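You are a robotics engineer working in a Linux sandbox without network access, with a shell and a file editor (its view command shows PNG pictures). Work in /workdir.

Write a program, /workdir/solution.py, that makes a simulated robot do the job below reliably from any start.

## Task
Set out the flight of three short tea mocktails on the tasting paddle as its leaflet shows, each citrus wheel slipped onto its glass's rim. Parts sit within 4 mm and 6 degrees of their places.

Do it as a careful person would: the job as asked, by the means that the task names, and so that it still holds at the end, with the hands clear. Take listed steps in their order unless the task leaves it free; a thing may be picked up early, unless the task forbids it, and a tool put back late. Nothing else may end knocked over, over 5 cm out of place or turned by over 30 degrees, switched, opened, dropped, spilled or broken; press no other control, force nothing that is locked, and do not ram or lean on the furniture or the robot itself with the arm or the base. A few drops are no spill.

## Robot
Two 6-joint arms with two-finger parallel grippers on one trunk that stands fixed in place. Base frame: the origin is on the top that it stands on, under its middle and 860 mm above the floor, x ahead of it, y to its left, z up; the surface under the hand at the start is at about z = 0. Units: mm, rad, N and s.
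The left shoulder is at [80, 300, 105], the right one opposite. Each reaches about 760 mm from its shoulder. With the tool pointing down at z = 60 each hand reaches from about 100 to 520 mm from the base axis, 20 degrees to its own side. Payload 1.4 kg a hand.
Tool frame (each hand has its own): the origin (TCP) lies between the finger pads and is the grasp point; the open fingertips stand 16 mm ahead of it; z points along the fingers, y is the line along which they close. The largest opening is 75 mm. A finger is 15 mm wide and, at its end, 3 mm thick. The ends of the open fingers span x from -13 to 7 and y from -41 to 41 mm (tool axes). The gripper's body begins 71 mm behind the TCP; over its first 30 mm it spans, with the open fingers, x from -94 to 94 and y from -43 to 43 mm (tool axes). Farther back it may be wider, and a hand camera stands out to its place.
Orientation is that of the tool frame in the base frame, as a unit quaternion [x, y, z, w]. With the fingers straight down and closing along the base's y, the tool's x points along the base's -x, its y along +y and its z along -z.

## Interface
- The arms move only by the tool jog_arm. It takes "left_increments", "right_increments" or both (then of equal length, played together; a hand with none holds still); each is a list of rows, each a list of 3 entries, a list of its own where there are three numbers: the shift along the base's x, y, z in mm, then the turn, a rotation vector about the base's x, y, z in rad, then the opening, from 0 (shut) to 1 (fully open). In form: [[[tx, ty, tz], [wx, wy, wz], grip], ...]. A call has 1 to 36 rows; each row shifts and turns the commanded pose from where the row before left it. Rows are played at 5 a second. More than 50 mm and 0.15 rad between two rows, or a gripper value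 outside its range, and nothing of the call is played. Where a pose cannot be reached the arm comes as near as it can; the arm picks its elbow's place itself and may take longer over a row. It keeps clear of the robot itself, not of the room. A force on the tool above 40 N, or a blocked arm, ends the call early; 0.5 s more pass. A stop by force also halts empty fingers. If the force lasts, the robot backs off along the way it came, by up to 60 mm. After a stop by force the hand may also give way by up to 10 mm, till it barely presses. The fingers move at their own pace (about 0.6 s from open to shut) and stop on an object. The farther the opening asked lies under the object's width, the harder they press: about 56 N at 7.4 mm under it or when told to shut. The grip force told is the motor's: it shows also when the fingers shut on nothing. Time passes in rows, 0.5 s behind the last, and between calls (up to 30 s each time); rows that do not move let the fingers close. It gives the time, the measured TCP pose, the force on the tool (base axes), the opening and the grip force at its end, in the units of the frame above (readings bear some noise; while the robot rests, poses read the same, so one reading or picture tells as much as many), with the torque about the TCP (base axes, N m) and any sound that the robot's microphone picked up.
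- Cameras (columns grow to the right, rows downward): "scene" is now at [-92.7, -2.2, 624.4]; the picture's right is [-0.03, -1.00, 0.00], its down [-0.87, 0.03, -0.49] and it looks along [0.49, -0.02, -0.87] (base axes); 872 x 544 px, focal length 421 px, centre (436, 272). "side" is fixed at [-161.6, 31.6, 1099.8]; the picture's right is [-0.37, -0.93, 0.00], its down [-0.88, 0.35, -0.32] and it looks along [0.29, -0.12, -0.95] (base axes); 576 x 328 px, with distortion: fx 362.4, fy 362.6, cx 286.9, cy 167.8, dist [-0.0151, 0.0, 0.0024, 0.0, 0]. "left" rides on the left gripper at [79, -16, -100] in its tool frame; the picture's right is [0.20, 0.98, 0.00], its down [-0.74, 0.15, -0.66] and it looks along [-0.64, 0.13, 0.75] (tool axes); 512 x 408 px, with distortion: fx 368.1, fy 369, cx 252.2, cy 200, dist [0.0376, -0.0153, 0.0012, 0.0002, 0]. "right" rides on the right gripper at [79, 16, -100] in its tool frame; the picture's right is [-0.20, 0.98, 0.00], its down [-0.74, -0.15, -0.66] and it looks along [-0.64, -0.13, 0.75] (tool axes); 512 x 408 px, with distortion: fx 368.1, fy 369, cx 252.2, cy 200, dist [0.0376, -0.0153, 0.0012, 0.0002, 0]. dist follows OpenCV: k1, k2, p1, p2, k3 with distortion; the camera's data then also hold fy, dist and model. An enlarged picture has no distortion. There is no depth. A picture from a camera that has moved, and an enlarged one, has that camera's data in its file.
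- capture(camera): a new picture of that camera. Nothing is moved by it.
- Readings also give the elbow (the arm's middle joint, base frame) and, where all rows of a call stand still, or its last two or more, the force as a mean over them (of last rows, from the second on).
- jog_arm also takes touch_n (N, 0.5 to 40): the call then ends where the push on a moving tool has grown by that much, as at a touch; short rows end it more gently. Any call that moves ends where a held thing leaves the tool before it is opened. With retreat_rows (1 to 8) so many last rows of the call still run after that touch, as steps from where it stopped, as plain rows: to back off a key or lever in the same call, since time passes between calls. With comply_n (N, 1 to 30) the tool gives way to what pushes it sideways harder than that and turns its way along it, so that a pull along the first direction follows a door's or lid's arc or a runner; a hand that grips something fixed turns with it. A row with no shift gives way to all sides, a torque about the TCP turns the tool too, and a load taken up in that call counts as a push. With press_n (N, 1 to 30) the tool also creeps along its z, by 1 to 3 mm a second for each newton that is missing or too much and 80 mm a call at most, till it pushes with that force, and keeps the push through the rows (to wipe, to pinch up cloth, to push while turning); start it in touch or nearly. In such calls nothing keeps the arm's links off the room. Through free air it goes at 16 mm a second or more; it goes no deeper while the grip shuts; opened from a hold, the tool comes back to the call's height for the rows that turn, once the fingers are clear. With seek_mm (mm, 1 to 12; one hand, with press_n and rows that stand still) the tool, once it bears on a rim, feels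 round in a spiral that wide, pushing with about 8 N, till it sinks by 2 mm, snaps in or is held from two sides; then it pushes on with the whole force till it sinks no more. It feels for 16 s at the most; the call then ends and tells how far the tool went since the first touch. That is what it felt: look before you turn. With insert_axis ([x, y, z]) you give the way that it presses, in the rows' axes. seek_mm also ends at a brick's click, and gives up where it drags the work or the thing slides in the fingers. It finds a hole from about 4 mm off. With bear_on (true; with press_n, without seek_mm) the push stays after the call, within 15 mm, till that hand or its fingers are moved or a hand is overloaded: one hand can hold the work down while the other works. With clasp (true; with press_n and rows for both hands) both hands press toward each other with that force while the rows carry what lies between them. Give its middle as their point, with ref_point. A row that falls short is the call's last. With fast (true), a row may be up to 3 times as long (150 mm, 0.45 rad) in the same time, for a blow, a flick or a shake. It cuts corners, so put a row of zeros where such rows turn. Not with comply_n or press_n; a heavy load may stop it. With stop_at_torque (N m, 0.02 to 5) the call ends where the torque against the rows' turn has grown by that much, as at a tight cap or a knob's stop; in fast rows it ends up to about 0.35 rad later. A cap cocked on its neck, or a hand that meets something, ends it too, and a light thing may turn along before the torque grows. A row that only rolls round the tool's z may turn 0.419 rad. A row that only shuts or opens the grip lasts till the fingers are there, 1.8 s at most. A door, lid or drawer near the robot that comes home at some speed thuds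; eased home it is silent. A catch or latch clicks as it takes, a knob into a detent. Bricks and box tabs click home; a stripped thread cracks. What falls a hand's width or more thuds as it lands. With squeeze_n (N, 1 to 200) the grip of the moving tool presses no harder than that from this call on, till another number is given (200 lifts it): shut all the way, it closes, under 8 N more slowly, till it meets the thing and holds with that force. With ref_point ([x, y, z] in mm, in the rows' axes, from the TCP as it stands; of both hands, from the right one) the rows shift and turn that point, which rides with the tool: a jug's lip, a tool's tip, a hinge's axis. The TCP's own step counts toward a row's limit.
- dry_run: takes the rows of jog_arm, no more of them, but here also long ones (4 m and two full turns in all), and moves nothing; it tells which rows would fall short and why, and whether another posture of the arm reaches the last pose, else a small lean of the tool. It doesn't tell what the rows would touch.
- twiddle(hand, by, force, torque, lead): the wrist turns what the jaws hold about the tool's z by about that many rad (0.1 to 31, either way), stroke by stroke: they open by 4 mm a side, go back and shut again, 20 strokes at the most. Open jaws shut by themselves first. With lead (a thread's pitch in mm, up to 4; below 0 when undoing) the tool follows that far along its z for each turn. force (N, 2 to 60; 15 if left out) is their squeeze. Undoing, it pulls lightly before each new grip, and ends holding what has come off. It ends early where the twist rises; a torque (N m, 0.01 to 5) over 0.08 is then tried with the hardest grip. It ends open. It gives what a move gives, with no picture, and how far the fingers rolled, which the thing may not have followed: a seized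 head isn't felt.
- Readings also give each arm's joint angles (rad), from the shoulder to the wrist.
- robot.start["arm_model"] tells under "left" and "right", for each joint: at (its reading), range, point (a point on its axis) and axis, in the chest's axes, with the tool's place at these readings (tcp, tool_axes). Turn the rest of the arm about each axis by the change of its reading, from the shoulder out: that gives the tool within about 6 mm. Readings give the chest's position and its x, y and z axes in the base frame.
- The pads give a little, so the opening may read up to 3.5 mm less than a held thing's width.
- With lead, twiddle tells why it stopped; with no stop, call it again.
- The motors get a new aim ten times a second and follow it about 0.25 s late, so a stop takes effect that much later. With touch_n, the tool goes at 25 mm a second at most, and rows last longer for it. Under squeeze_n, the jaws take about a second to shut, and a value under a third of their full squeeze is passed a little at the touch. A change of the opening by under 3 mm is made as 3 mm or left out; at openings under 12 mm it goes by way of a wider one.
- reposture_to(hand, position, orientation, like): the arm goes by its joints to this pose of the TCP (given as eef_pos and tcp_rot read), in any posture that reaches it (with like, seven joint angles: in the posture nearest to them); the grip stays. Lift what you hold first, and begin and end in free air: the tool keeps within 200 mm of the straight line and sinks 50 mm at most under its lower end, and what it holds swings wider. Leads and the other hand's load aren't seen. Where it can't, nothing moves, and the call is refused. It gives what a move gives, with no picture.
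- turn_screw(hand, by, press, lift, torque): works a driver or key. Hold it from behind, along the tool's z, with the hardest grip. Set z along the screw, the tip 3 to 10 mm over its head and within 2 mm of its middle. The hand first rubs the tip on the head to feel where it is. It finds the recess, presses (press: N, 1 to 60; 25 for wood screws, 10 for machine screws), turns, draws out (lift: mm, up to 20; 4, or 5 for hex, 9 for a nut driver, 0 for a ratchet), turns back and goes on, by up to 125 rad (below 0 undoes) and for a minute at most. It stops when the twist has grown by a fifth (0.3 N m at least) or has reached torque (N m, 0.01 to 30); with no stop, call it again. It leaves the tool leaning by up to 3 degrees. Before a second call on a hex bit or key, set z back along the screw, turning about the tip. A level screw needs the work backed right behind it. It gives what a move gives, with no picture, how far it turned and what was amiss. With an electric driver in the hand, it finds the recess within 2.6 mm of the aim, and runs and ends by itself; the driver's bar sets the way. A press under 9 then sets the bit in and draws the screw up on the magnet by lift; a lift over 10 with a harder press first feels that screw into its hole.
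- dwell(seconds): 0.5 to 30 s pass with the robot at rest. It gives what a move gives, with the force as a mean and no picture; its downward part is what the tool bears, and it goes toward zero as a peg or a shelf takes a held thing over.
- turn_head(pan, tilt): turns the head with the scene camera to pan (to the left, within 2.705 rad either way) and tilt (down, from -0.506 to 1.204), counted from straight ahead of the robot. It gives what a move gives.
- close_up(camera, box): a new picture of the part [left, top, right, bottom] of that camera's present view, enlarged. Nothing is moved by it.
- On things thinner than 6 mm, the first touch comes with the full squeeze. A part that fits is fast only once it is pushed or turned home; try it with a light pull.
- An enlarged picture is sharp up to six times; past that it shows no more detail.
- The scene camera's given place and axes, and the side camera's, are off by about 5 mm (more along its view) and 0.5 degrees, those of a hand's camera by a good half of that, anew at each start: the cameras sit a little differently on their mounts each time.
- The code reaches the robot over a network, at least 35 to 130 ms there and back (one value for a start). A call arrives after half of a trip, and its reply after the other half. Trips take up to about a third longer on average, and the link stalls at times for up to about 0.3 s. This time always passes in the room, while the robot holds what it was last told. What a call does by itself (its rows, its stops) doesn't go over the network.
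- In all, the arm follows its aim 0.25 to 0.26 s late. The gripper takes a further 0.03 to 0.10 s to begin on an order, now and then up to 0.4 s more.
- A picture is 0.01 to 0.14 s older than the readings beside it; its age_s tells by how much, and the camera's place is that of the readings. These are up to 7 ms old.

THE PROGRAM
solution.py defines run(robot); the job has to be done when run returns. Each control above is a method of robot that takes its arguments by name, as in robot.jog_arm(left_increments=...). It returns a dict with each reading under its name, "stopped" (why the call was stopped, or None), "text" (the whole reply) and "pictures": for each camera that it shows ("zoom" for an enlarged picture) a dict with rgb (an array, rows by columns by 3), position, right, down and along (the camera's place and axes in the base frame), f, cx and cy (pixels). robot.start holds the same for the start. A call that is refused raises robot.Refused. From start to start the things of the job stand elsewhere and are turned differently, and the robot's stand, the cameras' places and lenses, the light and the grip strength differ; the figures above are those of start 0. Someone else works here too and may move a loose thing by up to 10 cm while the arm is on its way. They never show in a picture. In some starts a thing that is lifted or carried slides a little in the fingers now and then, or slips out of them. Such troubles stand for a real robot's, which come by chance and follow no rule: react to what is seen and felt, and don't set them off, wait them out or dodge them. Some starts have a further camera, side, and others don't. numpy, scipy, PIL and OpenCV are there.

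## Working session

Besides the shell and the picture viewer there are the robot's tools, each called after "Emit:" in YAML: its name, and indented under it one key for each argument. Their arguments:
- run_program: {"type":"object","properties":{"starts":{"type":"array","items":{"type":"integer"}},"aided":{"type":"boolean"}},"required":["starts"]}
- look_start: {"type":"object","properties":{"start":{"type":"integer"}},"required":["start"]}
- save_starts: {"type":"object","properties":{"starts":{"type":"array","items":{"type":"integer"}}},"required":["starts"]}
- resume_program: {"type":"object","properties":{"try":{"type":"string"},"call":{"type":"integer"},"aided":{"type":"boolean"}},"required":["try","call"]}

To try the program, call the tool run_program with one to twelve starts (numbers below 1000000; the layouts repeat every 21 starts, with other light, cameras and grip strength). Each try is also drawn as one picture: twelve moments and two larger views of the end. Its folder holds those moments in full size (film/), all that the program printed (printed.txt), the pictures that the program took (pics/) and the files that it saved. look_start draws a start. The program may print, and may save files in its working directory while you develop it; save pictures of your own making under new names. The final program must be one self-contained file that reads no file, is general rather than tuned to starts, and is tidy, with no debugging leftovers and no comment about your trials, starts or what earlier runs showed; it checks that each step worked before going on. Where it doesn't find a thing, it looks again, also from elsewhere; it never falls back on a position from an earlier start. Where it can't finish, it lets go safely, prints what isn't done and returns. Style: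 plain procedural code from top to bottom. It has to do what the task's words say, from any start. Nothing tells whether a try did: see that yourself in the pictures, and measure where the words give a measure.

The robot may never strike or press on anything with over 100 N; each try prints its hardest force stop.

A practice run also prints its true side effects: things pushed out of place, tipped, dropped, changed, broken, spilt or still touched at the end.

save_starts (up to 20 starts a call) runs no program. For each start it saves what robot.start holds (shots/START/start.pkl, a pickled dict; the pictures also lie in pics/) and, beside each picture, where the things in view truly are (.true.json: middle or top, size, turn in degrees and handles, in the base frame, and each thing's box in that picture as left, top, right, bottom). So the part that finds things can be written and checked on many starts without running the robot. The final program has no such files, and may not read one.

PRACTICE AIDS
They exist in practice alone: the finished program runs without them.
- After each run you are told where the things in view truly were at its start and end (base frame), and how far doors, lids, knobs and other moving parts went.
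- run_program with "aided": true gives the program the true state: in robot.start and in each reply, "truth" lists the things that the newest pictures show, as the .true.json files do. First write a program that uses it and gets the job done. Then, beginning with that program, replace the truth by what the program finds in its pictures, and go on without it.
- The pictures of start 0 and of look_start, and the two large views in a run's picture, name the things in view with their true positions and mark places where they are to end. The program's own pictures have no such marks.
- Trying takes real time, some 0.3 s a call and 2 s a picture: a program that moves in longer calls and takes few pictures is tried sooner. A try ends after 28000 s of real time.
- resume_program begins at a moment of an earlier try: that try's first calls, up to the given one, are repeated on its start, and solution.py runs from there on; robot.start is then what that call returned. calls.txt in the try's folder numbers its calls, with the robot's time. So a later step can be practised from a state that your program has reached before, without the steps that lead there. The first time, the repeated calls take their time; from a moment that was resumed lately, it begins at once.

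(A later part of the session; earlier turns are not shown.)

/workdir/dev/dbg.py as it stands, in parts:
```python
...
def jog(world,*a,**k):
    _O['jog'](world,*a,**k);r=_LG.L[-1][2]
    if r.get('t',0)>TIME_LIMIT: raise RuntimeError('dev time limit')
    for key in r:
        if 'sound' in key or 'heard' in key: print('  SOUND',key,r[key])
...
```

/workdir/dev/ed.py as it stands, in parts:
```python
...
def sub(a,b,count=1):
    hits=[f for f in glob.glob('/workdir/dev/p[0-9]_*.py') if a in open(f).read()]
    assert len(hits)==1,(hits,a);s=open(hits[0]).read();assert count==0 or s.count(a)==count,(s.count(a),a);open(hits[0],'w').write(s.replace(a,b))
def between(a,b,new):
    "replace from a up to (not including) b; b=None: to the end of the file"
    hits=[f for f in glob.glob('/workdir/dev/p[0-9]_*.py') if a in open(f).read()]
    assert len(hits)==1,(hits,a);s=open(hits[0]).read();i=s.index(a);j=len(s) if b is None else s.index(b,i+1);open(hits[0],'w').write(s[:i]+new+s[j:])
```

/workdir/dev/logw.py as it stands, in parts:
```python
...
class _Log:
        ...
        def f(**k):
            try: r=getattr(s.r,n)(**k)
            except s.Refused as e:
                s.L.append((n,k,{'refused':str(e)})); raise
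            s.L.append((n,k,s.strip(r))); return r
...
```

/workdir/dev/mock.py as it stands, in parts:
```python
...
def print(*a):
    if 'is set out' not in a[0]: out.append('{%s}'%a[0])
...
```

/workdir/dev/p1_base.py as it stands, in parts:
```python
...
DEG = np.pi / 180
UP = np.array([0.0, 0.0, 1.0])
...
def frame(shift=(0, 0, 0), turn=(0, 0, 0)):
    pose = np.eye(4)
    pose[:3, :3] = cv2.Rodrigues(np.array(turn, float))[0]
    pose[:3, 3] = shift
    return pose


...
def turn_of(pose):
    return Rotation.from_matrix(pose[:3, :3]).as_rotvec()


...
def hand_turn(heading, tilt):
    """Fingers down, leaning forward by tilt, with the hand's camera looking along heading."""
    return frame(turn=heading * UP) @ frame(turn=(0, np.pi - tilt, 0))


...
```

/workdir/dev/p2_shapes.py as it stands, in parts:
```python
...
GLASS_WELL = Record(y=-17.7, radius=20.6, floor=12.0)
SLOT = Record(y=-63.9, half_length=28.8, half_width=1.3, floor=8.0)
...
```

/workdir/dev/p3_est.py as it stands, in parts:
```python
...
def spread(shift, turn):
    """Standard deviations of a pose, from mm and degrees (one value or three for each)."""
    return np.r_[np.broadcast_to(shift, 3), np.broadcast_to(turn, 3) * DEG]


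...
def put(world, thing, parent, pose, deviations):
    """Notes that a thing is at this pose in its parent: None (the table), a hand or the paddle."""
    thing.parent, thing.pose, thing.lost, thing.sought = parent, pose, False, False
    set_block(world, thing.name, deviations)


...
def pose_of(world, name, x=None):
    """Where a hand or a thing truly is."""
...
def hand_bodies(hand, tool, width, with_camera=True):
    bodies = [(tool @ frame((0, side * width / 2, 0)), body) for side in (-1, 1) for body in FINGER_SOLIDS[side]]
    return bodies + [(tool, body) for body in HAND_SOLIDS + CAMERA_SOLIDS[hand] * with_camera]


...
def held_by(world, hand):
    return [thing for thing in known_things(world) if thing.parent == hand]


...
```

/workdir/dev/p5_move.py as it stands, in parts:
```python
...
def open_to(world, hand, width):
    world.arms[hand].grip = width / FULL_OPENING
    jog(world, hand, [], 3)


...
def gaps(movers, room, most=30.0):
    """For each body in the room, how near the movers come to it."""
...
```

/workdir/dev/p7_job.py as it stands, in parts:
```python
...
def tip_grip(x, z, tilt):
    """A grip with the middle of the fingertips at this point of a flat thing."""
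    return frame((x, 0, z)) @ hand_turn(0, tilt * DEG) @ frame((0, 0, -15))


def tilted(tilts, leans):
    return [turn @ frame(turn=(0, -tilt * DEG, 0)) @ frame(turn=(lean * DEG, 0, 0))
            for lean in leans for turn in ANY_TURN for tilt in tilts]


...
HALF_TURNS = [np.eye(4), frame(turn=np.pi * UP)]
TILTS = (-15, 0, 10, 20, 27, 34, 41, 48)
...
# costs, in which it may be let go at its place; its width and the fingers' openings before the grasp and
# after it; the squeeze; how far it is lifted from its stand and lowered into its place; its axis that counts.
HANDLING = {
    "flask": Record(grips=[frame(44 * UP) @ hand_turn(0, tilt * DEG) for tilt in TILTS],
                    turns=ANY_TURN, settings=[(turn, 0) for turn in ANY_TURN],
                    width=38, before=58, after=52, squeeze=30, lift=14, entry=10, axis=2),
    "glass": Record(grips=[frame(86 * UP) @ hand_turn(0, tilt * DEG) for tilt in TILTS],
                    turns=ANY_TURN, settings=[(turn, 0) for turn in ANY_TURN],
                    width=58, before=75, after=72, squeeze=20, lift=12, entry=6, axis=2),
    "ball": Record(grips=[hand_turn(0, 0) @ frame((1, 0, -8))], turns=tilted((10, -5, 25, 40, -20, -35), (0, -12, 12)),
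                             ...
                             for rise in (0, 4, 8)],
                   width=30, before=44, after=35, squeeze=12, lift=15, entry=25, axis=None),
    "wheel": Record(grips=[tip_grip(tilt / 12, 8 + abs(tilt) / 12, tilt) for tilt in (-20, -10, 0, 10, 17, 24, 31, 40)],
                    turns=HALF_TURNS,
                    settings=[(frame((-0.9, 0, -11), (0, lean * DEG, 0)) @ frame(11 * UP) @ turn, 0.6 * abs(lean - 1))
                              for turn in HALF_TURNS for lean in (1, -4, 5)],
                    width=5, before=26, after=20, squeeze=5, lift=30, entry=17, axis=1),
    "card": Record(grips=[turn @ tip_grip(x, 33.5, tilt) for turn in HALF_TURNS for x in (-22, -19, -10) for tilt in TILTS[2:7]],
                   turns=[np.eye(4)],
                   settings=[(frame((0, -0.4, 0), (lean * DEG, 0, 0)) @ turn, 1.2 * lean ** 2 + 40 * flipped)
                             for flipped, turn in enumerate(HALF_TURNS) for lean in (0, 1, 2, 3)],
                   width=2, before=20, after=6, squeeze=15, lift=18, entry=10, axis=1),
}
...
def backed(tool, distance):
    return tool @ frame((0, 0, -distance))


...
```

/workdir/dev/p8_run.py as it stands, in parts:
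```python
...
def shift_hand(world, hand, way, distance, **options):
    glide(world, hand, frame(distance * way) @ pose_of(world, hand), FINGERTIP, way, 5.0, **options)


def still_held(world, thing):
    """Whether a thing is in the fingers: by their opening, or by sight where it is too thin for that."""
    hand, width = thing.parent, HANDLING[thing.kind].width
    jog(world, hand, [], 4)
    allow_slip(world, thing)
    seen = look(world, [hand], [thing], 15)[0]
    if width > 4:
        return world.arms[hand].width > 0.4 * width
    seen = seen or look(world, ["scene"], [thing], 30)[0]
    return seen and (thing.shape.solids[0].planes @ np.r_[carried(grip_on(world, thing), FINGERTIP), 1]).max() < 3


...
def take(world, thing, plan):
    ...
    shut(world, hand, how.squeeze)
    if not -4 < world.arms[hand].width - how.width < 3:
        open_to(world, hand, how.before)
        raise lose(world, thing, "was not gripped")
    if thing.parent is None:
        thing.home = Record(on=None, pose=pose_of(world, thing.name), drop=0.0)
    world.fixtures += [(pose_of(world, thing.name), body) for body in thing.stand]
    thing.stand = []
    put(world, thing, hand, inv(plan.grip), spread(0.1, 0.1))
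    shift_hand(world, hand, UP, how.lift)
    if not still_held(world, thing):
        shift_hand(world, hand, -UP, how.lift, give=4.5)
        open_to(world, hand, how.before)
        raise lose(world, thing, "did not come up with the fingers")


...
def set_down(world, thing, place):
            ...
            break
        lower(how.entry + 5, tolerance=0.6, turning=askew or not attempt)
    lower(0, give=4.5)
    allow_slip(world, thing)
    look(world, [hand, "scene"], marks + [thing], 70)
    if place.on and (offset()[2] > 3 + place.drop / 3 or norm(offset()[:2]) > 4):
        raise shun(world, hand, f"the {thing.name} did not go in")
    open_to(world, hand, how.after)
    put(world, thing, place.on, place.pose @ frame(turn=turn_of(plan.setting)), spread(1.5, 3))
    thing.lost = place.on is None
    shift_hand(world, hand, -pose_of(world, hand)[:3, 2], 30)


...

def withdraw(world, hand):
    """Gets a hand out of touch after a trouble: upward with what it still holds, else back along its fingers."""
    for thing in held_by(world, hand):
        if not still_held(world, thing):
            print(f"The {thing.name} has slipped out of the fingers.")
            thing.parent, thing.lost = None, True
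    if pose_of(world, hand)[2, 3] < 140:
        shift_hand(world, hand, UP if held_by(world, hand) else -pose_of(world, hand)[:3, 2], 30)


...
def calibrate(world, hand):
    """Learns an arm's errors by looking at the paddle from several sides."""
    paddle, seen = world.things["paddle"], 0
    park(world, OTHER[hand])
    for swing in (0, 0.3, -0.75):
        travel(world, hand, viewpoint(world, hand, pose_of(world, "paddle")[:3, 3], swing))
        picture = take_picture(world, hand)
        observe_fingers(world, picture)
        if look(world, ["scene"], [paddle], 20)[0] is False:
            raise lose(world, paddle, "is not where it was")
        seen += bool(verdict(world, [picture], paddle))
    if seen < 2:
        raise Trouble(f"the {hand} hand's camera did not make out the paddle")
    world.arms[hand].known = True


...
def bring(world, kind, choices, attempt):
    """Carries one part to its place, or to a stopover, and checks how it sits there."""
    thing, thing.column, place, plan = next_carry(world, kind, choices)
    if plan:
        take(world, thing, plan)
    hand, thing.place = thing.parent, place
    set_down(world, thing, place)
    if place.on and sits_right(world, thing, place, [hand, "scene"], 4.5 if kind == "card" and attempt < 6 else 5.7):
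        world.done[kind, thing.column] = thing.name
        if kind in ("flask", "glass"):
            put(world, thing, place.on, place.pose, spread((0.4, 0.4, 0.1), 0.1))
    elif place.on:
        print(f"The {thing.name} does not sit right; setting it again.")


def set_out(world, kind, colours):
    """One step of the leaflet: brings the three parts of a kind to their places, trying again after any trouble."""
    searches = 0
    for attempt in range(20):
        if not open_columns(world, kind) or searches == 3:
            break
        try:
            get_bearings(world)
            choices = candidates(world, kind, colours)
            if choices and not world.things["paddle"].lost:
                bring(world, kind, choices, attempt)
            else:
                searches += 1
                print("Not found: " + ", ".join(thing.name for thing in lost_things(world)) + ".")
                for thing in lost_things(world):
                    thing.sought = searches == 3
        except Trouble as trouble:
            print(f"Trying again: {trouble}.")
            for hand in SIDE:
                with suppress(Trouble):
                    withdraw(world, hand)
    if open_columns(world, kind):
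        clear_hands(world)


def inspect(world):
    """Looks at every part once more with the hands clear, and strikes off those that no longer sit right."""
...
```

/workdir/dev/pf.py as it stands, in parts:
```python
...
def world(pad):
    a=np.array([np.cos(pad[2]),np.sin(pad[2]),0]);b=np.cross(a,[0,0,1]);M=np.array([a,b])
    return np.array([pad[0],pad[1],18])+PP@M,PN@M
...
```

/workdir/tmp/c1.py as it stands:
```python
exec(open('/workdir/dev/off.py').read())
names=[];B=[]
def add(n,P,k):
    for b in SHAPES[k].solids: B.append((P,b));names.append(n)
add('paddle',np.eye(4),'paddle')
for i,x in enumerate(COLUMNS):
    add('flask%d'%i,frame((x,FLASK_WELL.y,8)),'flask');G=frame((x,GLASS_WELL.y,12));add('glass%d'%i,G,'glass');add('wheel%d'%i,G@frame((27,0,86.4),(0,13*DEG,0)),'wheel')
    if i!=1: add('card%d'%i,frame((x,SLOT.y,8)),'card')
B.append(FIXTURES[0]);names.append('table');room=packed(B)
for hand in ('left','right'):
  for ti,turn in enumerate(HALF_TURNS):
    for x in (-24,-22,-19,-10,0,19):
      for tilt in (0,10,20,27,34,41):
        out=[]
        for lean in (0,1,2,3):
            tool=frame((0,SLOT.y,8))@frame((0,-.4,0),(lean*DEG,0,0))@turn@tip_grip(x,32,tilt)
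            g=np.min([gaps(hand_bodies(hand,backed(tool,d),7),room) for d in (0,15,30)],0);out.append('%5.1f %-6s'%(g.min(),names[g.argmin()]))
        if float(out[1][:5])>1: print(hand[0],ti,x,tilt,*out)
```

```bash
cd /workdir; rm -rf bak_ctx8_dev; cp -r dev bak_ctx8_dev; cat dev/ed.py; cat > tmp/e1.py <<'E'
from ed import *
sub('''def tilted(tilts, leans):''','''def rind_grip(lean, tilt):
    """A grip across a wheel: on its thin faces the fingers would come down with full force and dent it."""
    return frame(turn=(0, lean * DEG, 0)) @ hand_turn(90 * DEG, tilt * DEG) @ frame((3, 0, -1))


def tilted(tilts, leans):''')
sub('''grips=[tip_grip(tilt / 12, 8 + abs(tilt) / 12, tilt) for tilt in (-20, -10, 0, 10, 17, 24, 31, 40)],
                    turns=HALF_TURNS,''','''grips=[rind_grip(lean, tilt) for lean in (0, -13, 13, -26, 26) for tilt in TILTS[:6]],
                    turns=HALF_TURNS,''')
sub('''width=5, before=26, after=20, squeeze=5, lift=30, entry=17, axis=1),''','''width=42, before=58, after=54, squeeze=7, lift=30, entry=17, axis=1, wobble=(1, 3, 3)),''')
sub('''squeeze=30, lift=14, entry=10, axis=2),''','''squeeze=30, lift=14, entry=10, axis=2, wobble=(3, 3, 0)),''')
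sub('''squeeze=20, lift=12, entry=6, axis=2),''','''squeeze=20, lift=12, entry=6, axis=2, wobble=(3, 3, 0)),''')
sub('''lift=15, entry=25, axis=None),''','''lift=15, entry=25, axis=None, wobble=0),''')
sub('''squeeze=15, lift=18, entry=10, axis=1),''','''squeeze=15, lift=18, entry=10, axis=1, wobble=(4, 2, 2)),''')
sub('''# after it; the squeeze; how far it is lifted from its stand and lowered into its place; its axis that counts.''','''# after it; the squeeze; how far it is lifted from its stand and lowered into its place; its axis that counts;
# and by how many degrees it may turn as it is let go.''')
sub('''tip_grip(x, 33.5, tilt)''','''tip_grip(x, 35.5, tilt)''')
sub('''1.2 * lean ** 2 + 40''','''0.7 * lean ** 2 + 40''')
sub('''turn_of(plan.setting)), spread(1.5, 3))''','''turn_of(plan.setting)), spread(1.5, how.wobble))''')
sub('''put(world, thing, hand, inv(plan.grip), spread(0.1, 0.1))''','''put(world, thing, hand, inv(plan.grip), spread(0.1, (0.1, 2.5 if thing.kind == "wheel" else 0.1, 0.1)))''')
sub('''return world.arms[hand].width > 0.4 * width''','''return world.arms[hand].width > 0.8 * width''')
sub('''[paddle], 20)[0] is False''','''[paddle], 100)[0] is False''')
sub('''4.5 if kind == "card"''','''3.8 if kind == "card"''')
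between('''def withdraw(world, hand):''','''    if pose_of(world, hand)[2, 3] < 140:''','''def let_go(world, thing):
    """Lowers what may still hang in the fingers till it stands, and opens them."""
    hand, thing.parent, thing.lost = thing.parent, None, True
    if world.arms[hand].width > 0.4:
        with suppress(Trouble):
            shift_hand(world, hand, -UP, 200, give=5.0)
    open_to(world, hand, HANDLING[thing.kind].before)


def withdraw(world, hand):
    """Gets a hand out of touch after a trouble: upward with what it still holds, else back along its fingers."""
    for thing in held_by(world, hand):
        if not still_held(world, thing):
            print(f"The {thing.name} has slipped out of the fingers.")
            let_go(world, thing)
''')
sub('''            with suppress(Trouble):
                shift_hand(world, hand, -UP, 200, give=5.0)
            with suppress(Trouble):
                thing.parent, thing.lost = None, True
                open_to(world, hand, HANDLING[thing.kind].before)
                withdraw(world, hand)
''','''            with suppress(Trouble):
                let_go(world, thing)
                withdraw(world, hand)
''')
E
PYTHONPATH=dev python3 tmp/e1.py; sed -n '/^def let_go/,/^# ---/p' dev/p8_run.py; cat dev/mock.py
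```

```text
import glob
def sub(a,b,count=1):
    hits=[f for f in glob.glob('/workdir/dev/p[0-9]_*.py') if a in open(f).read()]
    assert len(hits)==1,(hits,a);s=open(hits[0]).read();assert count==0 or s.count(a)==count,(s.count(a),a);open(hits[0],'w').write(s.replace(a,b))
def between(a,b,new):
    "replace from a up to (not including) b; b=None: to the end of the file"
    hits=[f for f in glob.glob('/workdir/dev/p[0-9]_*.py') if a in open(f).read()]
    assert len(hits)==1,(hits,a);s=open(hits[0]).read();i=s.index(a);j=len(s) if b is None else s.index(b,i+1);open(hits[0],'w').write(s[:i]+new+s[j:])
def let_go(world, thing):
    """Lowers what may still hang in the fingers till it stands, and opens them."""
    hand, thing.parent, thing.lost = thing.parent, None, True
    if world.arms[hand].width > 0.4:
        with suppress(Trouble):
            shift_hand(world, hand, -UP, 200, give=5.0)
    open_to(world, hand, HANDLING[thing.kind].before)


def withdraw(world, hand):
    """Gets a hand out of touch after a trouble: upward with what it still holds, else back along its fingers."""
    for thing in held_by(world, hand):
        if not still_held(world, thing):
            print(f"The {thing.name} has slipped out of the fingers.")
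            let_go(world, thing)
    if pose_of(world, hand)[2, 3] < 140:
        shift_hand(world, hand, UP if held_by(world, hand) else -pose_of(world, hand)[:3, 2], 30)


# ---------------------------------------------------------------- the job
"mock.py [-m] starts...: kinematic dry run of the whole job (no vision), to test the planner. -m: things displaced by up to 10 cm"
exec(open('/workdir/dev/off.py').read())
import traceback
class Mock(Replayer):
    def __init__(s,start):
        s.start=s.scene=start;s.q={h:read_joints(h,start) for h in SIDE};s.cmd={h:forward(FEET[h],s.q[h]) for h in SIDE};s.w={h:75. for h in SIDE};s.rows=0;s.calls=0;s.hold=0
    def reply(s):
        r={'stopped':None}
        for h in SIDE:
            a,b,c,d,e,f=s.q[h];sg=SIDE[h]
            r[h+'_joint angles']=[-sg*a,b,0,c,d,np.pi/2-sg*e,-sg*f];r[h+'_eef_pos']=s.cmd[h][:3,3].copy();r[h+'_width']=s.w[h];r[h+'_grasp_force']=10
        return r
    def jog_arm(s,**k):
        s.calls+=1
        for h in SIDE:
            for t,w,g in k.get(h+'_increments',[]):
                assert norm(t)<50 and norm(w)<.15
                s.cmd[h]=frame(s.cmd[h][:3,3]+t,w)@frame(turn=turn_of(s.cmd[h]));s.q[h]=inverse(FEET[h],s.cmd[h]);s.w[h]=75*g if g else s.hold-1;s.rows+=1
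                if joint_room(s.q[h])<-0.003: out.append('LIMIT%.2f'%joint_room(s.q[h]))
        return s.reply()
def find(w,pics,th):
    th.stand=th.shape.stand
    if hasattr(th,'pose'): put(w,th,None,th.pose,spread(.1,.1));return
    t=match_truth(w,shot_truth(S)).get(th.name)
    if t is None:
        if th.kind=='ball': put(w,th,None,frame((100,430,15)),spread(.1,.1))
        return
    P=truth_pose(t)
    if MOVE and th.kind in('flask','glass','ball'):
        T=shot_truth(S);others=[b for o in known_things(w) for b in thing_bodies(w,[o])]+[(truth_pose(u),b) for u in T if u is not t and u['centre']!=t['centre'] and kind_of(u['name']) in SHAPES for b in SHAPES[kind_of(u['name'])].solids+SHAPES[kind_of(u['name'])].stand]+FIXTURES[1:]+[(f,PLATE_ROOM) for f in FEET.values()]
        if RNG.random()<.4:
          for _ in range(30):
            a=RNG.uniform(0,7);Q=frame(RNG.uniform(50,100)*np.array([np.cos(a),np.sin(a),0]))@P
            if gaps([(Q,b) for b in th.shape.solids],packed(others)).min()>15 and Q[0,3]>30: P=Q;break
    put(w,th,None,P,spread(.1,.1))
def take_picture(*a): return None
def verdict(*a,**k): return True
def observe_fingers(*a): return True
def search(w,u):
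    for t in lost_things(w): t.sought=True
_take=take;_travel=travel;_nw=new_world;_bs=best_setting;_sd=set_down;out=[]
def new_world(r):
    global W;W=_nw(r);return W
def take(w,t,plan):
    w.robot.hold=HANDLING[t.kind].width;out.append('%s%d%s%d/%.0f'%(t.kind[0],t.column,plan.hand[0].upper(),round(np.arccos(-(plan.turn @ plan.grip)[2, 2]) / DEG),plan.cost));return _take(w,t,plan)
def set_down(w,t,p):
    _sd(w,t,p)
    if p.on is None: out.append('RELAY')
    elif t.kind=='card': out[-1]+='l%.0f'%(lean_of(t.pose)/DEG)+'F'*int(t.pose[0,0]<0)
def travel(w,h,g):
    global LAST;LAST=(h,g);t=time.time();r=_travel(w,h,g)
    if time.time()-t>4: out.append('(%.0fs)'%(time.time()-t))
    return r
_print=print
def print(*a):
    if 'is set out' not in a[0]: out.append('{%s}'%a[0])
if __name__=='__main__':
  MOVE='-m' in sys.argv
  for S in [int(a) for a in sys.argv[1:] if a[0]!='-']:
    RNG=np.random.default_rng(S);S%=21
    out.clear();t0=time.time();R=Mock(pickle.load(open(f'/workdir/shots/{S}/start.pkl','rb')))
    try: run(R)
    except Exception as e:
        out.append('!! '+traceback.format_exc()[-700:])
    _print(S,' '.join(out)[:900],'%.0fs'%(time.time()-t0),R.calls,flush=True)
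```

```bash
cd /workdir; export OMP_NUM_THREADS=1 OPENBLAS_NUM_THREADS=1; (python3 dev/mock.py 0 2 4 6 8 10 12 14 16 18 > tmp/m1.txt 2>&1 & python3 dev/mock.py 1 3 5 7 9 11 13 15 17 19 > tmp/m2.txt 2>&1; wait); cat tmp/m1.txt tmp/m2.txt | sort -n | sed -E 's/ [fgb][012][LR][0-9]+\/[0-9]+//g'
```

```text
Still running in the background as job /tmp/bash_jobs.1000/5d0ac37f748f (pid 8935).
```

```bash
cat /tmp/bash_jobs.1000/5d0ac37f748f/stdout
```

```text
0 (5s) w0R10/5 w1R15/10 w2R0/2 c0L41/9l0 c2R41/8l0 c1R27/12l1 73s 664
1 (12s) w0R0/5 w1R0/5 w2R0/2 c2R34/10l1 c0L41/8l0 c1R27/12l1 68s 665
2 w0R10/5 w1R0/5 w2R0/2 c0L41/9l0 c1R27/12l1 c2R41/8l0 83s 663
3 w0R0/5 w1R0/5 w2R10/2 c0L41/8l0 c2R41/9l0 c1R27/12l1 73s 661
4 w0R15/11 w1R10/6 w2R0/2 c2L20/15l2 c0L41/10l0 c1R27/12l1 53s 663
5 w0R10/5 w1R0/5 w2R0/2 c0L41/9l0 c2R41/8l0 c1R27/12l1 65s 662
6 w0R10/5 w1R0/5 w2R0/2 c0L41/9l0 c2R41/8l0 c1R27/12l1 43s 662
7 RELAY w0R20/6 w1R0/5 w2R0/2 c2L20/15l2 c0L41/9l0 c1R27/12l1 73s 714
8 w0R0/5 w1R10/5 w2R10/2 c0R27/13l1 c1R27/13l1 c2R41/9l0 59s 662
9 w0R0/5 w1R0/5 w2R10/2 c2R34/10l1 c0L41/8l0 c1R27/12l1 77s 663
10 w0R0/5 w1R10/5 w2R10/2 c0L41/8l0 c2R41/9l0 c1R27/12l1 78s 662
11 w0R27/7 w1R10/5 w2R0/2 c0L41/10l0 c2R41/8l0 c1R27/12l1 75s 665
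12 w0R10/5 w1R0/5 w2R10/2 c2R41/9l0 c0L41/8l0 c1R27/12l1 79s 661
13 w0R0/5 w1R0/5 w2R10/2 c0L41/9l0 c2R41/9l0 c1R27/12l1 76s 666
14 w2R16/6 w1R13/7 w0R10/5 c0R10/18l2 c1R20/56l2F c2L41/48l0F 69s 662
15 w0R27/7 w1R10/5 w2R0/2 c0L41/10l0 c2R41/9l0 c1R27/12l1 73s 666
16 w0R10/6 w1R10/5 w2R10/2 c0L41/8l0 c2R41/9l0 c1R27/12l1 80s 660
17 w0R0/5 w1R0/5 w2R0/2 c0L41/9l0 c2R41/8l0 c1R27/12l1 76s 658
18 w0R15/7 w1R10/5 w2R0/2 c2L20/15l2 c0L41/9l0 c1R34/14l1 75s 661
19 w0R15/8 w1R10/5 w2R0/2 c2L20/16l2 c0L34/11l1 c1R27/12l1 67s 660
```

```bash
cd /workdir; export OMP_NUM_THREADS=1 OPENBLAS_NUM_THREADS=1; sed -n '1,9p' tmp/c1.py > tmp/c2.py; cat >> tmp/c2.py <<'E'
names=np.array(names)
for ti,x,tilt in [(1,-22,27),(1,-22,34),(1,-19,34),(1,-24,27),(1,-24,30),(1,-22,30),(1,-22,20),(1,-10,41)]:
    out=[]
    for z,lean in ((32.3,1),(34.5,0),(34.5,1),(34.5,2),(34.5,3)):
        tool=frame((0,SLOT.y,8))@frame((0,-.4,0),(lean*DEG,0,0))@HALF_TURNS[ti]@tip_grip(x,z,tilt)
        G=[gaps(hand_bodies('right',backed(tool,d),6.3),room) for d in (0,15,30)];g=np.min(G,0);g[names=='paddle']=30;out.append('%5.1f %-6s %4.1f'%(g.min(),names[g.argmin()],sum(3*np.exp(-a[a<30]/4).sum() for a in G)))
    print(ti,x,tilt,*out)
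for lean in (0,-13,13):
  for tilt in (0,10,27):
    out=[]
    for turn in HALF_TURNS:
      for drop in (11,0):
        tool=frame((0,GLASS_WELL.y,12))@frame((27,0,86.4),(0,13*DEG,0))@frame(drop*UP)@turn@rind_grip(lean,tilt)
        g=np.min([gaps(hand_bodies('right',backed(tool,d),54),room) for d in (0,15,30)],0);g[names=='wheel1']=30;out.append('%5.1f %-6s'%(g.min(),names[g.argmin()]))
    print(lean,tilt,*out)
E
python3 tmp/c2.py
```

```text
1 -22 27   1.2 glass1 11.6   1.5 glass1 11.4   3.0 glass1  9.2   3.3 glass1  7.6   3.9 glass1  6.5
1 -22 34   0.7 glass2 14.0   2.1 glass2 12.6   2.9 glass2 10.6   3.6 glass2  9.4   4.3 glass2  8.3
1 -19 34   2.4 glass2 13.3   1.2 glass1 14.3   2.8 glass1 11.3   3.6 glass2  9.4   4.3 glass2  7.9
1 -24 27   1.6 glass1 10.5   1.0 glass1 11.8   2.4 glass1  9.1   3.3 glass1  7.2   4.5 glass1  5.7
1 -24 30   1.8 glass1 11.4   2.0 glass1 11.9   2.9 glass1  9.4   4.3 glass1  7.3   4.5 glass1  6.3
1 -22 30   1.8 glass1 11.0   1.4 glass1 12.1   2.8 glass1  9.5   4.1 glass1  7.2   4.6 glass1  6.2
1 -22 20   1.6 glass1 12.3   0.4 glass1 15.3   1.6 glass1 12.2   2.7 glass1  9.2   3.5 glass1  7.3
1 -10 41   2.6 glass1 14.2   1.2 glass1 17.2   2.3 glass1 13.7   3.6 glass1 11.3   3.5 glass2  9.3
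0 0   6.8 glass2   5.3 glass2   6.8 glass2   5.3 glass2
0 10   6.6 glass2   5.2 glass2   6.6 glass2   5.2 glass2
0 27   5.8 glass2   5.0 glass2   5.8 glass2   5.0 glass2
-13 0   7.2 glass2   5.3 glass1   4.7 glass2   1.7 glass2
-13 10   7.3 glass2   7.5 glass1   4.2 glass2   1.8 glass2
-13 27   7.0 glass2   8.4 glass2   4.6 glass2   2.1 glass2
13 0   4.7 glass2   1.7 glass2   7.2 glass2   5.3 glass1
13 10   4.2 glass2   1.8 glass2   7.3 glass2   7.5 glass1
13 27   4.6 glass2   2.1 glass2   7.0 glass2   8.4 glass2
```

```bash
cd /workdir; sed -i 's/0.7 \* lean \*\* 2 + 40/0.5 * lean ** 2 + 40/' dev/p7_job.py; cat > dev/exp13.py <<'E'
TIME_LIMIT=2300
_shut0=shut;_once=[]
def shut(world,hand,squeeze):
    if squeeze==15 and not _once:
        _once.append(1)
        for w in (6,6.5,7):
            s=''
            for _ in range(7):
                _O['shut'](world,hand,squeeze);t0=_LG.L[-1][2]['t'];world.arms[hand].grip=w/75;jog(world,hand,[],1);r=_LG.L[-1][2];s+=' %.1f(%.1f)'%(r[hand+'_width'],r['t']-t0)
            print('EXP',w,s)
        _O['open_to'](world,hand,20)
    _shut0(world,hand,squeeze)
E
cat dev/p[0-9]_*.py dev/dbg.py dev/exp13.py dev/logw.py > solution.py; python3 -c "import ast;ast.parse(open('solution.py').read())"
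```

```text
(no output)
```

Emit:
run_program:
  starts: [35,36,38,39,40,34,33,23]
  aided: true

```text
start 35: the program ran to its end; ended at 1482 s after 1294 calls; force stops 0; side effects: none; picture: runs/026_start35/film.png
truly, at the start (base frame, mm): tasting paddle middle [289.0, -104.0, 9.0], turned 81.0 degrees; small tulip glass middle [224.0, 359.0, 45.0], turned -101.0 degrees; ice ball middle [101.0, 171.0, 15.0], turned 4.0 degrees; orange wheel middle [296.0, -363.0, 27.0], turned -83.0 degrees; red mocktail flask middle [436.0, -309.0, 49.0], turned -124.0 degrees; red name card middle [447.0, -54.0, 26.0], turned -85.0 degrees; small tulip glass middle [403.0, 310.0, 45.0], turned -177.0 degrees; ice ball middle [129.0, -113.0, 15.0], turned -49.0 degrees; lemon wheel middle [181.0, -377.0, 27.0], turned -83.0 degrees; yellow mocktail flask middle [302.0, -496.0, 49.0], turned -14.0 degrees; yellow name card middle [453.0, -130.0, 26.0], turned -85.0 degrees; small tulip glass middle [456.0, 204.0, 45.0], turned 57.0 degrees; ice ball middle [367.0, 171.0, 15.0], turned -9.0 degrees; lime wheel middle [238.0, -370.0, 27.0], turned -83.0 degrees; green mocktail flask middle [231.0, -516.0, 49.0], turned -45.0 degrees; green name card middle [440.0, 22.0, 26.0], turned -85.0 degrees
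truly, at the end (base frame, mm): tasting paddle middle [289.0, -104.0, 9.0], turned 81.0 degrees; small tulip glass middle [319.0, -37.0, 57.0], turned 176.0 degrees; ice ball middle [319.0, -38.0, 39.0], turned 30.0 degrees; orange wheel middle [292.0, -208.0, 98.0], turned -102.0 degrees; red mocktail flask middle [221.0, -224.0, 57.0], turned -118.0 degrees; red name card middle [334.0, -243.0, 28.0], turned 81.0 degrees; small tulip glass middle [303.0, -136.0, 57.0], turned 130.0 degrees; ice ball middle [287.0, -235.0, 39.0], turned -101.0 degrees; lemon wheel middle [307.0, -109.0, 98.0], turned -100.0 degrees; yellow mocktail flask middle [237.0, -125.0, 57.0], turned 52.0 degrees; yellow name card middle [347.0, -144.0, 28.0], turned 81.0 degrees; small tulip glass middle [288.0, -235.0, 57.0], turned 18.0 degrees; ice ball middle [303.0, -136.0, 39.0], turned -18.0 degrees; lime wheel middle [322.0, -10.0, 98.0], turned -100.0 degrees; green mocktail flask middle [253.0, -26.0, 57.0], turned 82.0 degrees; green name card middle [363.0, -44.0, 28.0], turned -99.0 degrees

start 36: the program ran to its end; ended at 1419 s after 1173 calls; force stops 0; side effects: none; picture: runs/026_start36/film.png
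truly, at the start (base frame, mm): tasting paddle middle [302.0, 78.0, 9.0], turned -87.0 degrees; small tulip glass middle [122.0, 190.0, 45.0], turned 44.0 degrees; ice ball middle [322.0, 535.0, 15.0], turned -118.0 degrees; orange wheel middle [346.0, -198.0, 27.0], turned -91.0 degrees; red mocktail flask middle [100.0, -143.0, 49.0], turned -129.0 degrees; red name card middle [444.0, 91.0, 26.0], turned -91.0 degrees; small tulip glass middle [452.0, 525.0, 45.0], turned -92.0 degrees; ice ball middle [385.0, 448.0, 15.0], turned 119.0 degrees; lemon wheel middle [230.0, -197.0, 27.0], turned -91.0 degrees; yellow mocktail flask middle [453.0, -119.0, 49.0], turned -25.0 degrees; yellow name card middle [442.0, 15.0, 26.0], turned -91.0 degrees; small tulip glass middle [337.0, 342.0, 45.0], turned 104.0 degrees; ice ball middle [321.0, 414.0, 15.0], turned -108.0 degrees; lime wheel middle [288.0, -197.0, 27.0], turned -91.0 degrees; green mocktail flask middle [462.0, -304.0, 49.0], turned -142.0 degrees; green name card middle [445.0, 167.0, 26.0], turned -91.0 degrees
truly, at the end (base frame, mm): tasting paddle middle [302.0, 78.0, 9.0], turned -87.0 degrees; small tulip glass middle [277.0, 207.0, 57.0], turned 62.0 degrees; ice ball middle [282.0, 106.0, 39.0], turned 171.0 degrees; orange wheel middle [281.0, 179.0, 98.0], turned 95.0 degrees; red mocktail flask middle [343.0, 210.0, 57.0], turned -21.0 degrees; red name card middle [231.0, 205.0, 28.0], turned -87.0 degrees; small tulip glass middle [282.0, 107.0, 57.0], turned -164.0 degrees; ice ball middle [275.0, 206.0, 39.0], turned 63.0 degrees; lemon wheel middle [282.0, 79.0, 98.0], turned -86.0 degrees; yellow mocktail flask middle [348.0, 110.0, 57.0], turned 23.0 degrees; yellow name card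 middle [237.0, 106.0, 28.0], turned -87.0 degrees; small tulip glass middle [288.0, 8.0, 57.0], turned 77.0 degrees; ice ball middle [288.0, 7.0, 39.0], turned -178.0 degrees; lime wheel middle [288.0, -20.0, 98.0], turned -89.0 degrees; green mocktail flask middle [354.0, 10.0, 57.0], turned -109.0 degrees; green name card middle [242.0, 5.0, 28.0], turned -87.0 degrees

start 38: the program ran to its end; ended at 1463 s after 1272 calls; force stops 0; side effects: none; picture: runs/026_start38/film.png
truly, at the start (base frame, mm): tasting paddle middle [289.0, -25.0, 9.0], turned -88.0 degrees; small tulip glass middle [264.0, 445.0, 45.0], turned -172.0 degrees; ice ball middle [168.0, 294.0, 15.0], turned -95.0 degrees; orange wheel middle [374.0, -289.0, 27.0], turned -94.0 degrees; red mocktail flask middle [408.0, -427.0, 49.0], turned 149.0 degrees; red name card middle [459.0, -18.0, 26.0], turned -90.0 degrees; small tulip glass middle [313.0, 263.0, 45.0], turned 84.0 degrees; ice ball middle [383.0, 384.0, 15.0], turned 147.0 degrees; lemon wheel middle [258.0, -281.0, 27.0], turned -94.0 degrees; yellow mocktail flask middle [418.0, -196.0, 49.0], turned 153.0 degrees; yellow name card middle [459.0, -94.0, 26.0], turned -90.0 degrees; small tulip glass middle [149.0, 94.0, 45.0], turned 131.0 degrees; ice ball middle [445.0, 176.0, 15.0], turned -175.0 degrees; lime wheel middle [316.0, -285.0, 27.0], turned -94.0 degrees; green mocktail flask middle [232.0, -391.0, 49.0], turned 40.0 degrees; green name card middle [459.0, 58.0, 26.0], turned -90.0 degrees
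truly, at the end (base frame, mm): tasting paddle middle [289.0, -25.0, 9.0], turned -88.0 degrees; small tulip glass middle [270.0, 5.0, 57.0], turned 102.0 degrees; ice ball middle [267.0, 106.0, 39.0], turned -178.0 degrees; orange wheel middle [266.0, 76.0, 98.0], turned -93.0 degrees; red mocktail flask middle [333.0, 107.0, 57.0], turned -134.0 degrees; red name card middle [221.0, 103.0, 28.0], turned -88.0 degrees; small tulip glass middle [267.0, 104.0, 57.0], turned 70.0 degrees; ice ball middle [275.0, -94.0, 39.0], turned 71.0 degrees; lemon wheel middle [271.0, -23.0, 98.0], turned -90.0 degrees; yellow mocktail flask middle [336.0, 8.0, 57.0], turned 170.0 degrees; yellow name card middle [224.0, 4.0, 28.0], turned -88.0 degrees; small tulip glass middle [274.0, -94.0, 57.0], turned 88.0 degrees; ice ball middle [270.0, 5.0, 39.0], turned 127.0 degrees; lime wheel middle [275.0, -122.0, 98.0], turned -86.0 degrees; green mocktail flask middle [340.0, -93.0, 57.0], turned 41.0 degrees; green name card middle [227.0, -97.0, 28.0], turned -88.0 degrees

start 39: the program ran to its end; ended at 1501 s after 1216 calls; force stops 0; side effects: none; picture: runs/026_start39/film.png
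truly, at the start (base frame, mm): tasting paddle middle [320.0, 74.0, 9.0], turned -94.0 degrees; small tulip glass middle [330.0, 412.0, 45.0], turned 88.0 degrees; ice ball middle [234.0, 516.0, 15.0], turned -169.0 degrees; orange wheel middle [314.0, -183.0, 27.0], turned -84.0 degrees; red mocktail flask middle [445.0, -203.0, 49.0], turned -145.0 degrees; red name card middle [458.0, 124.0, 26.0], turned -85.0 degrees; small tulip glass middle [314.0, 525.0, 45.0], turned 41.0 degrees; ice ball middle [133.0, 372.0, 15.0], turned 155.0 degrees; lemon wheel middle [198.0, -195.0, 27.0], turned -84.0 degrees; yellow mocktail flask middle [235.0, -337.0, 49.0], turned -172.0 degrees; yellow name card middle [464.0, 48.0, 26.0], turned -85.0 degrees; small tulip glass middle [96.0, 146.0, 45.0], turned -99.0 degrees; ice ball middle [174.0, 131.0, 15.0], turned 62.0 degrees; lime wheel middle [256.0, -189.0, 27.0], turned -84.0 degrees; green mocktail flask middle [103.0, 12.0, 49.0], turned 61.0 degrees; green name card middle [451.0, 200.0, 26.0], turned -85.0 degrees
truly, at the end (base frame, mm): tasting paddle middle [320.0, 74.0, 9.0], turned -94.0 degrees; small tulip glass middle [304.0, 106.0, 57.0], turned 26.0 degrees; ice ball middle [304.0, 106.0, 39.0], turned 96.0 degrees; orange wheel middle [309.0, 177.0, 98.0], turned 89.0 degrees; red mocktail flask middle [376.0, 202.0, 57.0], turned -116.0 degrees; red name card middle [264.0, 209.0, 28.0], turned -94.0 degrees; small tulip glass middle [298.0, 5.0, 57.0], turned -37.0 degrees; ice ball middle [311.0, 205.0, 39.0], turned 63.0 degrees; lemon wheel middle [300.0, 78.0, 98.0], turned -96.0 degrees; yellow mocktail flask middle [370.0, 100.0, 57.0], turned -70.0 degrees; yellow name card middle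 [258.0, 108.0, 28.0], turned -93.0 degrees; small tulip glass middle [310.0, 205.0, 57.0], turned -57.0 degrees; ice ball middle [298.0, 5.0, 39.0], turned 102.0 degrees; lime wheel middle [295.0, -22.0, 98.0], turned -94.0 degrees; green mocktail flask middle [363.0, 2.0, 57.0], turned 101.0 degrees; green name card middle [251.0, 9.0, 28.0], turned -94.0 degrees

start 40: the program ran to its end; ended at 1406 s after 1264 calls; force stops 0; side effects: none; picture: runs/026_start40/film.png
truly, at the start (base frame, mm): tasting paddle middle [315.0, 88.0, 9.0], turned -91.0 degrees; small tulip glass middle [346.0, 548.0, 45.0], turned -91.0 degrees; ice ball middle [367.0, 316.0, 15.0], turned -52.0 degrees; orange wheel middle [324.0, -146.0, 27.0], turned -82.0 degrees; red mocktail flask middle [441.0, -327.0, 49.0], turned 153.0 degrees; red name card middle [454.0, 163.0, 26.0], turned -101.0 degrees; small tulip glass middle [144.0, 484.0, 45.0], turned 70.0 degrees; ice ball middle [118.0, 79.0, 15.0], turned 144.0 degrees; lemon wheel middle [209.0, -162.0, 27.0], turned -82.0 degrees; yellow mocktail flask middle [282.0, -264.0, 49.0], turned 43.0 degrees; yellow name card middle [440.0, 89.0, 26.0], turned -101.0 degrees; small tulip glass middle [339.0, 426.0, 45.0], turned 137.0 degrees; ice ball middle [111.0, 135.0, 15.0], turned 12.0 degrees; lime wheel middle [266.0, -154.0, 27.0], turned -82.0 degrees; green mocktail flask middle [279.0, -335.0, 49.0], turned 76.0 degrees; green name card middle [469.0, 238.0, 26.0], turned -101.0 degrees
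truly, at the end (base frame, mm): tasting paddle middle [315.0, 88.0, 9.0], turned -91.0 degrees; small tulip glass middle [297.0, 119.0, 57.0], turned -153.0 degrees; ice ball middle [299.0, 218.0, 39.0], turned -83.0 degrees; orange wheel middle [297.0, 191.0, 98.0], turned -93.0 degrees; red mocktail flask middle [366.0, 218.0, 57.0], turned -179.0 degrees; red name card middle [253.0, 220.0, 28.0], turned -91.0 degrees; small tulip glass middle [295.0, 19.0, 57.0], turned -21.0 degrees; ice ball middle [295.0, 19.0, 39.0], turned 176.0 degrees; lemon wheel middle [299.0, 91.0, 98.0], turned -86.0 degrees; yellow mocktail flask middle [363.0, 117.0, 57.0], turned 117.0 degrees; yellow name card middle [251.0, 120.0, 28.0], turned -92.0 degrees; small tulip glass middle [300.0, 219.0, 57.0], turned 106.0 degrees; ice ball middle [297.0, 119.0, 39.0], turned 41.0 degrees; lime wheel middle [294.0, -8.0, 98.0], turned -96.0 degrees; green mocktail flask middle [362.0, 18.0, 57.0], turned 120.0 degrees; green name card middle [249.0, 20.0, 28.0], turned -91.0 degrees

start 34: the program ran to its end; ended at 1440 s after 1223 calls; force stops 0; side effects: none; picture: runs/026_start34/film.png
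truly, at the start (base frame, mm): tasting paddle middle [298.0, -55.0, 9.0], turned -93.0 degrees; small tulip glass middle [367.0, 204.0, 45.0], turned -33.0 degrees; ice ball middle [138.0, 32.0, 15.0], turned -41.0 degrees; orange wheel middle [353.0, -292.0, 27.0], turned -91.0 degrees; red mocktail flask middle [312.0, -425.0, 49.0], turned -5.0 degrees; red name card middle [437.0, -33.0, 26.0], turned -86.0 degrees; small tulip glass middle [215.0, 395.0, 45.0], turned -154.0 degrees; lemon wheel middle [237.0, -290.0, 27.0], turned -91.0 degrees; yellow mocktail flask middle [454.0, -201.0, 49.0], turned 91.0 degrees; yellow name card middle [442.0, -109.0, 26.0], turned -86.0 degrees; small tulip glass middle [310.0, 305.0, 45.0], turned 118.0 degrees; ice ball middle [110.0, 93.0, 15.0], turned -171.0 degrees; lime wheel middle [295.0, -291.0, 27.0], turned -91.0 degrees; green mocktail flask middle [162.0, -332.0, 49.0], turned 141.0 degrees; green name card middle [431.0, 43.0, 26.0], turned -86.0 degrees; garnish rail middle [295.0, -291.0, 16.0], turned -1.0 degrees
truly, at the end (base frame, mm): tasting paddle middle [298.0, -55.0, 9.0], turned -93.0 degrees; small tulip glass middle [276.0, -124.0, 57.0], turned -64.0 degrees; ice ball middle [277.0, -124.0, 39.0], turned -102.0 degrees; orange wheel middle [282.0, 48.0, 98.0], turned -94.0 degrees; red mocktail flask middle [352.0, 73.0, 57.0], turned 82.0 degrees; red name card middle [239.0, 77.0, 28.0], turned -92.0 degrees; small tulip glass middle [285.0, 76.0, 57.0], turned 142.0 degrees; ice ball middle [284.0, 77.0, 39.0], turned -108.0 degrees; lemon wheel middle [278.0, -51.0, 98.0], turned -97.0 degrees; yellow mocktail flask middle [347.0, -27.0, 57.0], turned 119.0 degrees; yellow name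 card middle [235.0, -21.0, 28.0], turned -93.0 degrees; small tulip glass middle [281.0, -24.0, 57.0], turned 45.0 degrees; ice ball middle [282.0, -23.0, 39.0], turned -144.0 degrees; lime wheel middle [275.0, -151.0, 98.0], turned -96.0 degrees; green mocktail flask middle [343.0, -127.0, 57.0], turned -177.0 degrees; green name card middle [231.0, -121.0, 28.0], turned -93.0 degrees

start 33: the program ran to its end; ended at 1524 s after 1266 calls; force stops 0; side effects: none; picture: runs/026_start33/film.png
truly, at the start (base frame, mm): tasting paddle middle [304.0, -24.0, 9.0], turned -88.0 degrees; small tulip glass middle [150.0, 141.0, 45.0], turned -6.0 degrees; ice ball middle [450.0, 262.0, 15.0], turned 42.0 degrees; orange wheel middle [345.0, -264.0, 27.0], turned -90.0 degrees; red mocktail flask middle [432.0, -393.0, 49.0], turned 60.0 degrees; red name card middle [434.0, 23.0, 26.0], turned -93.0 degrees; small tulip glass middle [380.0, 426.0, 45.0], turned -93.0 degrees; ice ball middle [154.0, 23.0, 15.0], turned 135.0 degrees; lemon wheel middle [229.0, -265.0, 27.0], turned -90.0 degrees; yellow mocktail flask middle [442.0, -233.0, 49.0], turned 61.0 degrees; yellow name card middle [430.0, -53.0, 26.0], turned -93.0 degrees; small tulip glass middle [360.0, 300.0, 45.0], turned 23.0 degrees; ice ball middle [125.0, 217.0, 15.0], turned 81.0 degrees; lime wheel middle [287.0, -264.0, 27.0], turned -90.0 degrees; green mocktail flask middle [367.0, -356.0, 49.0], turned 80.0 degrees; green name card middle [438.0, 99.0, 26.0], turned -93.0 degrees
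truly, at the end (base frame, mm): tasting paddle middle [304.0, -24.0, 9.0], turned -88.0 degrees; small tulip glass middle [288.0, -95.0, 57.0], turned -49.0 degrees; ice ball middle [285.0, 7.0, 39.0], turned -14.0 degrees; orange wheel middle [282.0, 79.0, 98.0], turned -89.0 degrees; red mocktail flask middle [349.0, 107.0, 57.0], turned 108.0 degrees; red name card middle [236.0, 105.0, 28.0], turned -88.0 degrees; small tulip glass middle [282.0, 106.0, 57.0], turned -136.0 degrees; ice ball middle [287.0, -94.0, 39.0], turned 94.0 degrees; lemon wheel middle [286.0, -21.0, 98.0], turned -86.0 degrees; yellow mocktail flask middle [351.0, 8.0, 57.0], turned 93.0 degrees; yellow name card middle [240.0, 5.0, 28.0], turned -89.0 degrees; small tulip glass middle [285.0, 7.0, 57.0], turned -53.0 degrees; ice ball middle [281.0, 106.0, 39.0], turned 59.0 degrees; lime wheel middle [288.0, -122.0, 98.0], turned -87.0 degrees; green mocktail flask middle [355.0, -92.0, 57.0], turned 127.0 degrees; green name card middle [243.0, -96.0, 28.0], turned -88.0 degrees

start 23: the program ran to its end; ended at 1422 s after 1167 calls; force stops 0; side effects: none; picture: runs/026_start23/film.png
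truly, at the start (base frame, mm): tasting paddle middle [306.0, -19.0, 9.0], turned -88.0 degrees; small tulip glass middle [378.0, 226.0, 45.0], turned 47.0 degrees; ice ball middle [455.0, 188.0, 15.0], turned 172.0 degrees; orange wheel middle [403.0, -278.0, 27.0], turned -100.0 degrees; red mocktail flask middle [146.0, -229.0, 49.0], turned 105.0 degrees; red name card middle [443.0, -37.0, 26.0], turned -95.0 degrees; small tulip glass middle [304.0, 420.0, 45.0], turned -10.0 degrees; ice ball middle [141.0, 31.0, 15.0], turned 142.0 degrees; lemon wheel middle [289.0, -257.0, 27.0], turned -100.0 degrees; yellow mocktail flask middle [309.0, -420.0, 49.0], turned 121.0 degrees; yellow name card middle [437.0, -112.0, 26.0], turned -95.0 degrees; small tulip glass middle [441.0, 319.0, 45.0], turned 15.0 degrees; ice ball middle [144.0, 89.0, 15.0], turned -17.0 degrees; lime wheel middle [346.0, -267.0, 27.0], turned -100.0 degrees; green mocktail flask middle [157.0, -335.0, 49.0], turned 96.0 degrees; green name card middle [450.0, 39.0, 26.0], turned -95.0 degrees
truly, at the end (base frame, mm): tasting paddle middle [306.0, -19.0, 9.0], turned -88.0 degrees; small tulip glass middle [284.0, 110.0, 57.0], turned 19.0 degrees; ice ball middle [284.0, 110.0, 39.0], turned 114.0 degrees; orange wheel middle [283.0, 83.0, 98.0], turned -91.0 degrees; red mocktail flask middle [349.0, 112.0, 57.0], turned 46.0 degrees; red name card middle [238.0, 109.0, 28.0], turned -88.0 degrees; small tulip glass middle [290.0, -89.0, 57.0], turned -84.0 degrees; ice ball middle [290.0, -89.0, 39.0], turned 162.0 degrees; lemon wheel middle [287.0, -17.0, 98.0], turned -92.0 degrees; yellow mocktail flask middle [352.0, 12.0, 57.0], turned -177.0 degrees; yellow name card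 middle [241.0, 9.0, 28.0], turned -88.0 degrees; small tulip glass middle [287.0, 11.0, 57.0], turned -58.0 degrees; ice ball middle [287.0, 11.0, 39.0], turned 5.0 degrees; lime wheel middle [290.0, -117.0, 98.0], turned -93.0 degrees; green mocktail flask middle [356.0, -88.0, 57.0], turned 125.0 degrees; green name card middle [243.0, -90.0, 28.0], turned -88.0 degrees
```

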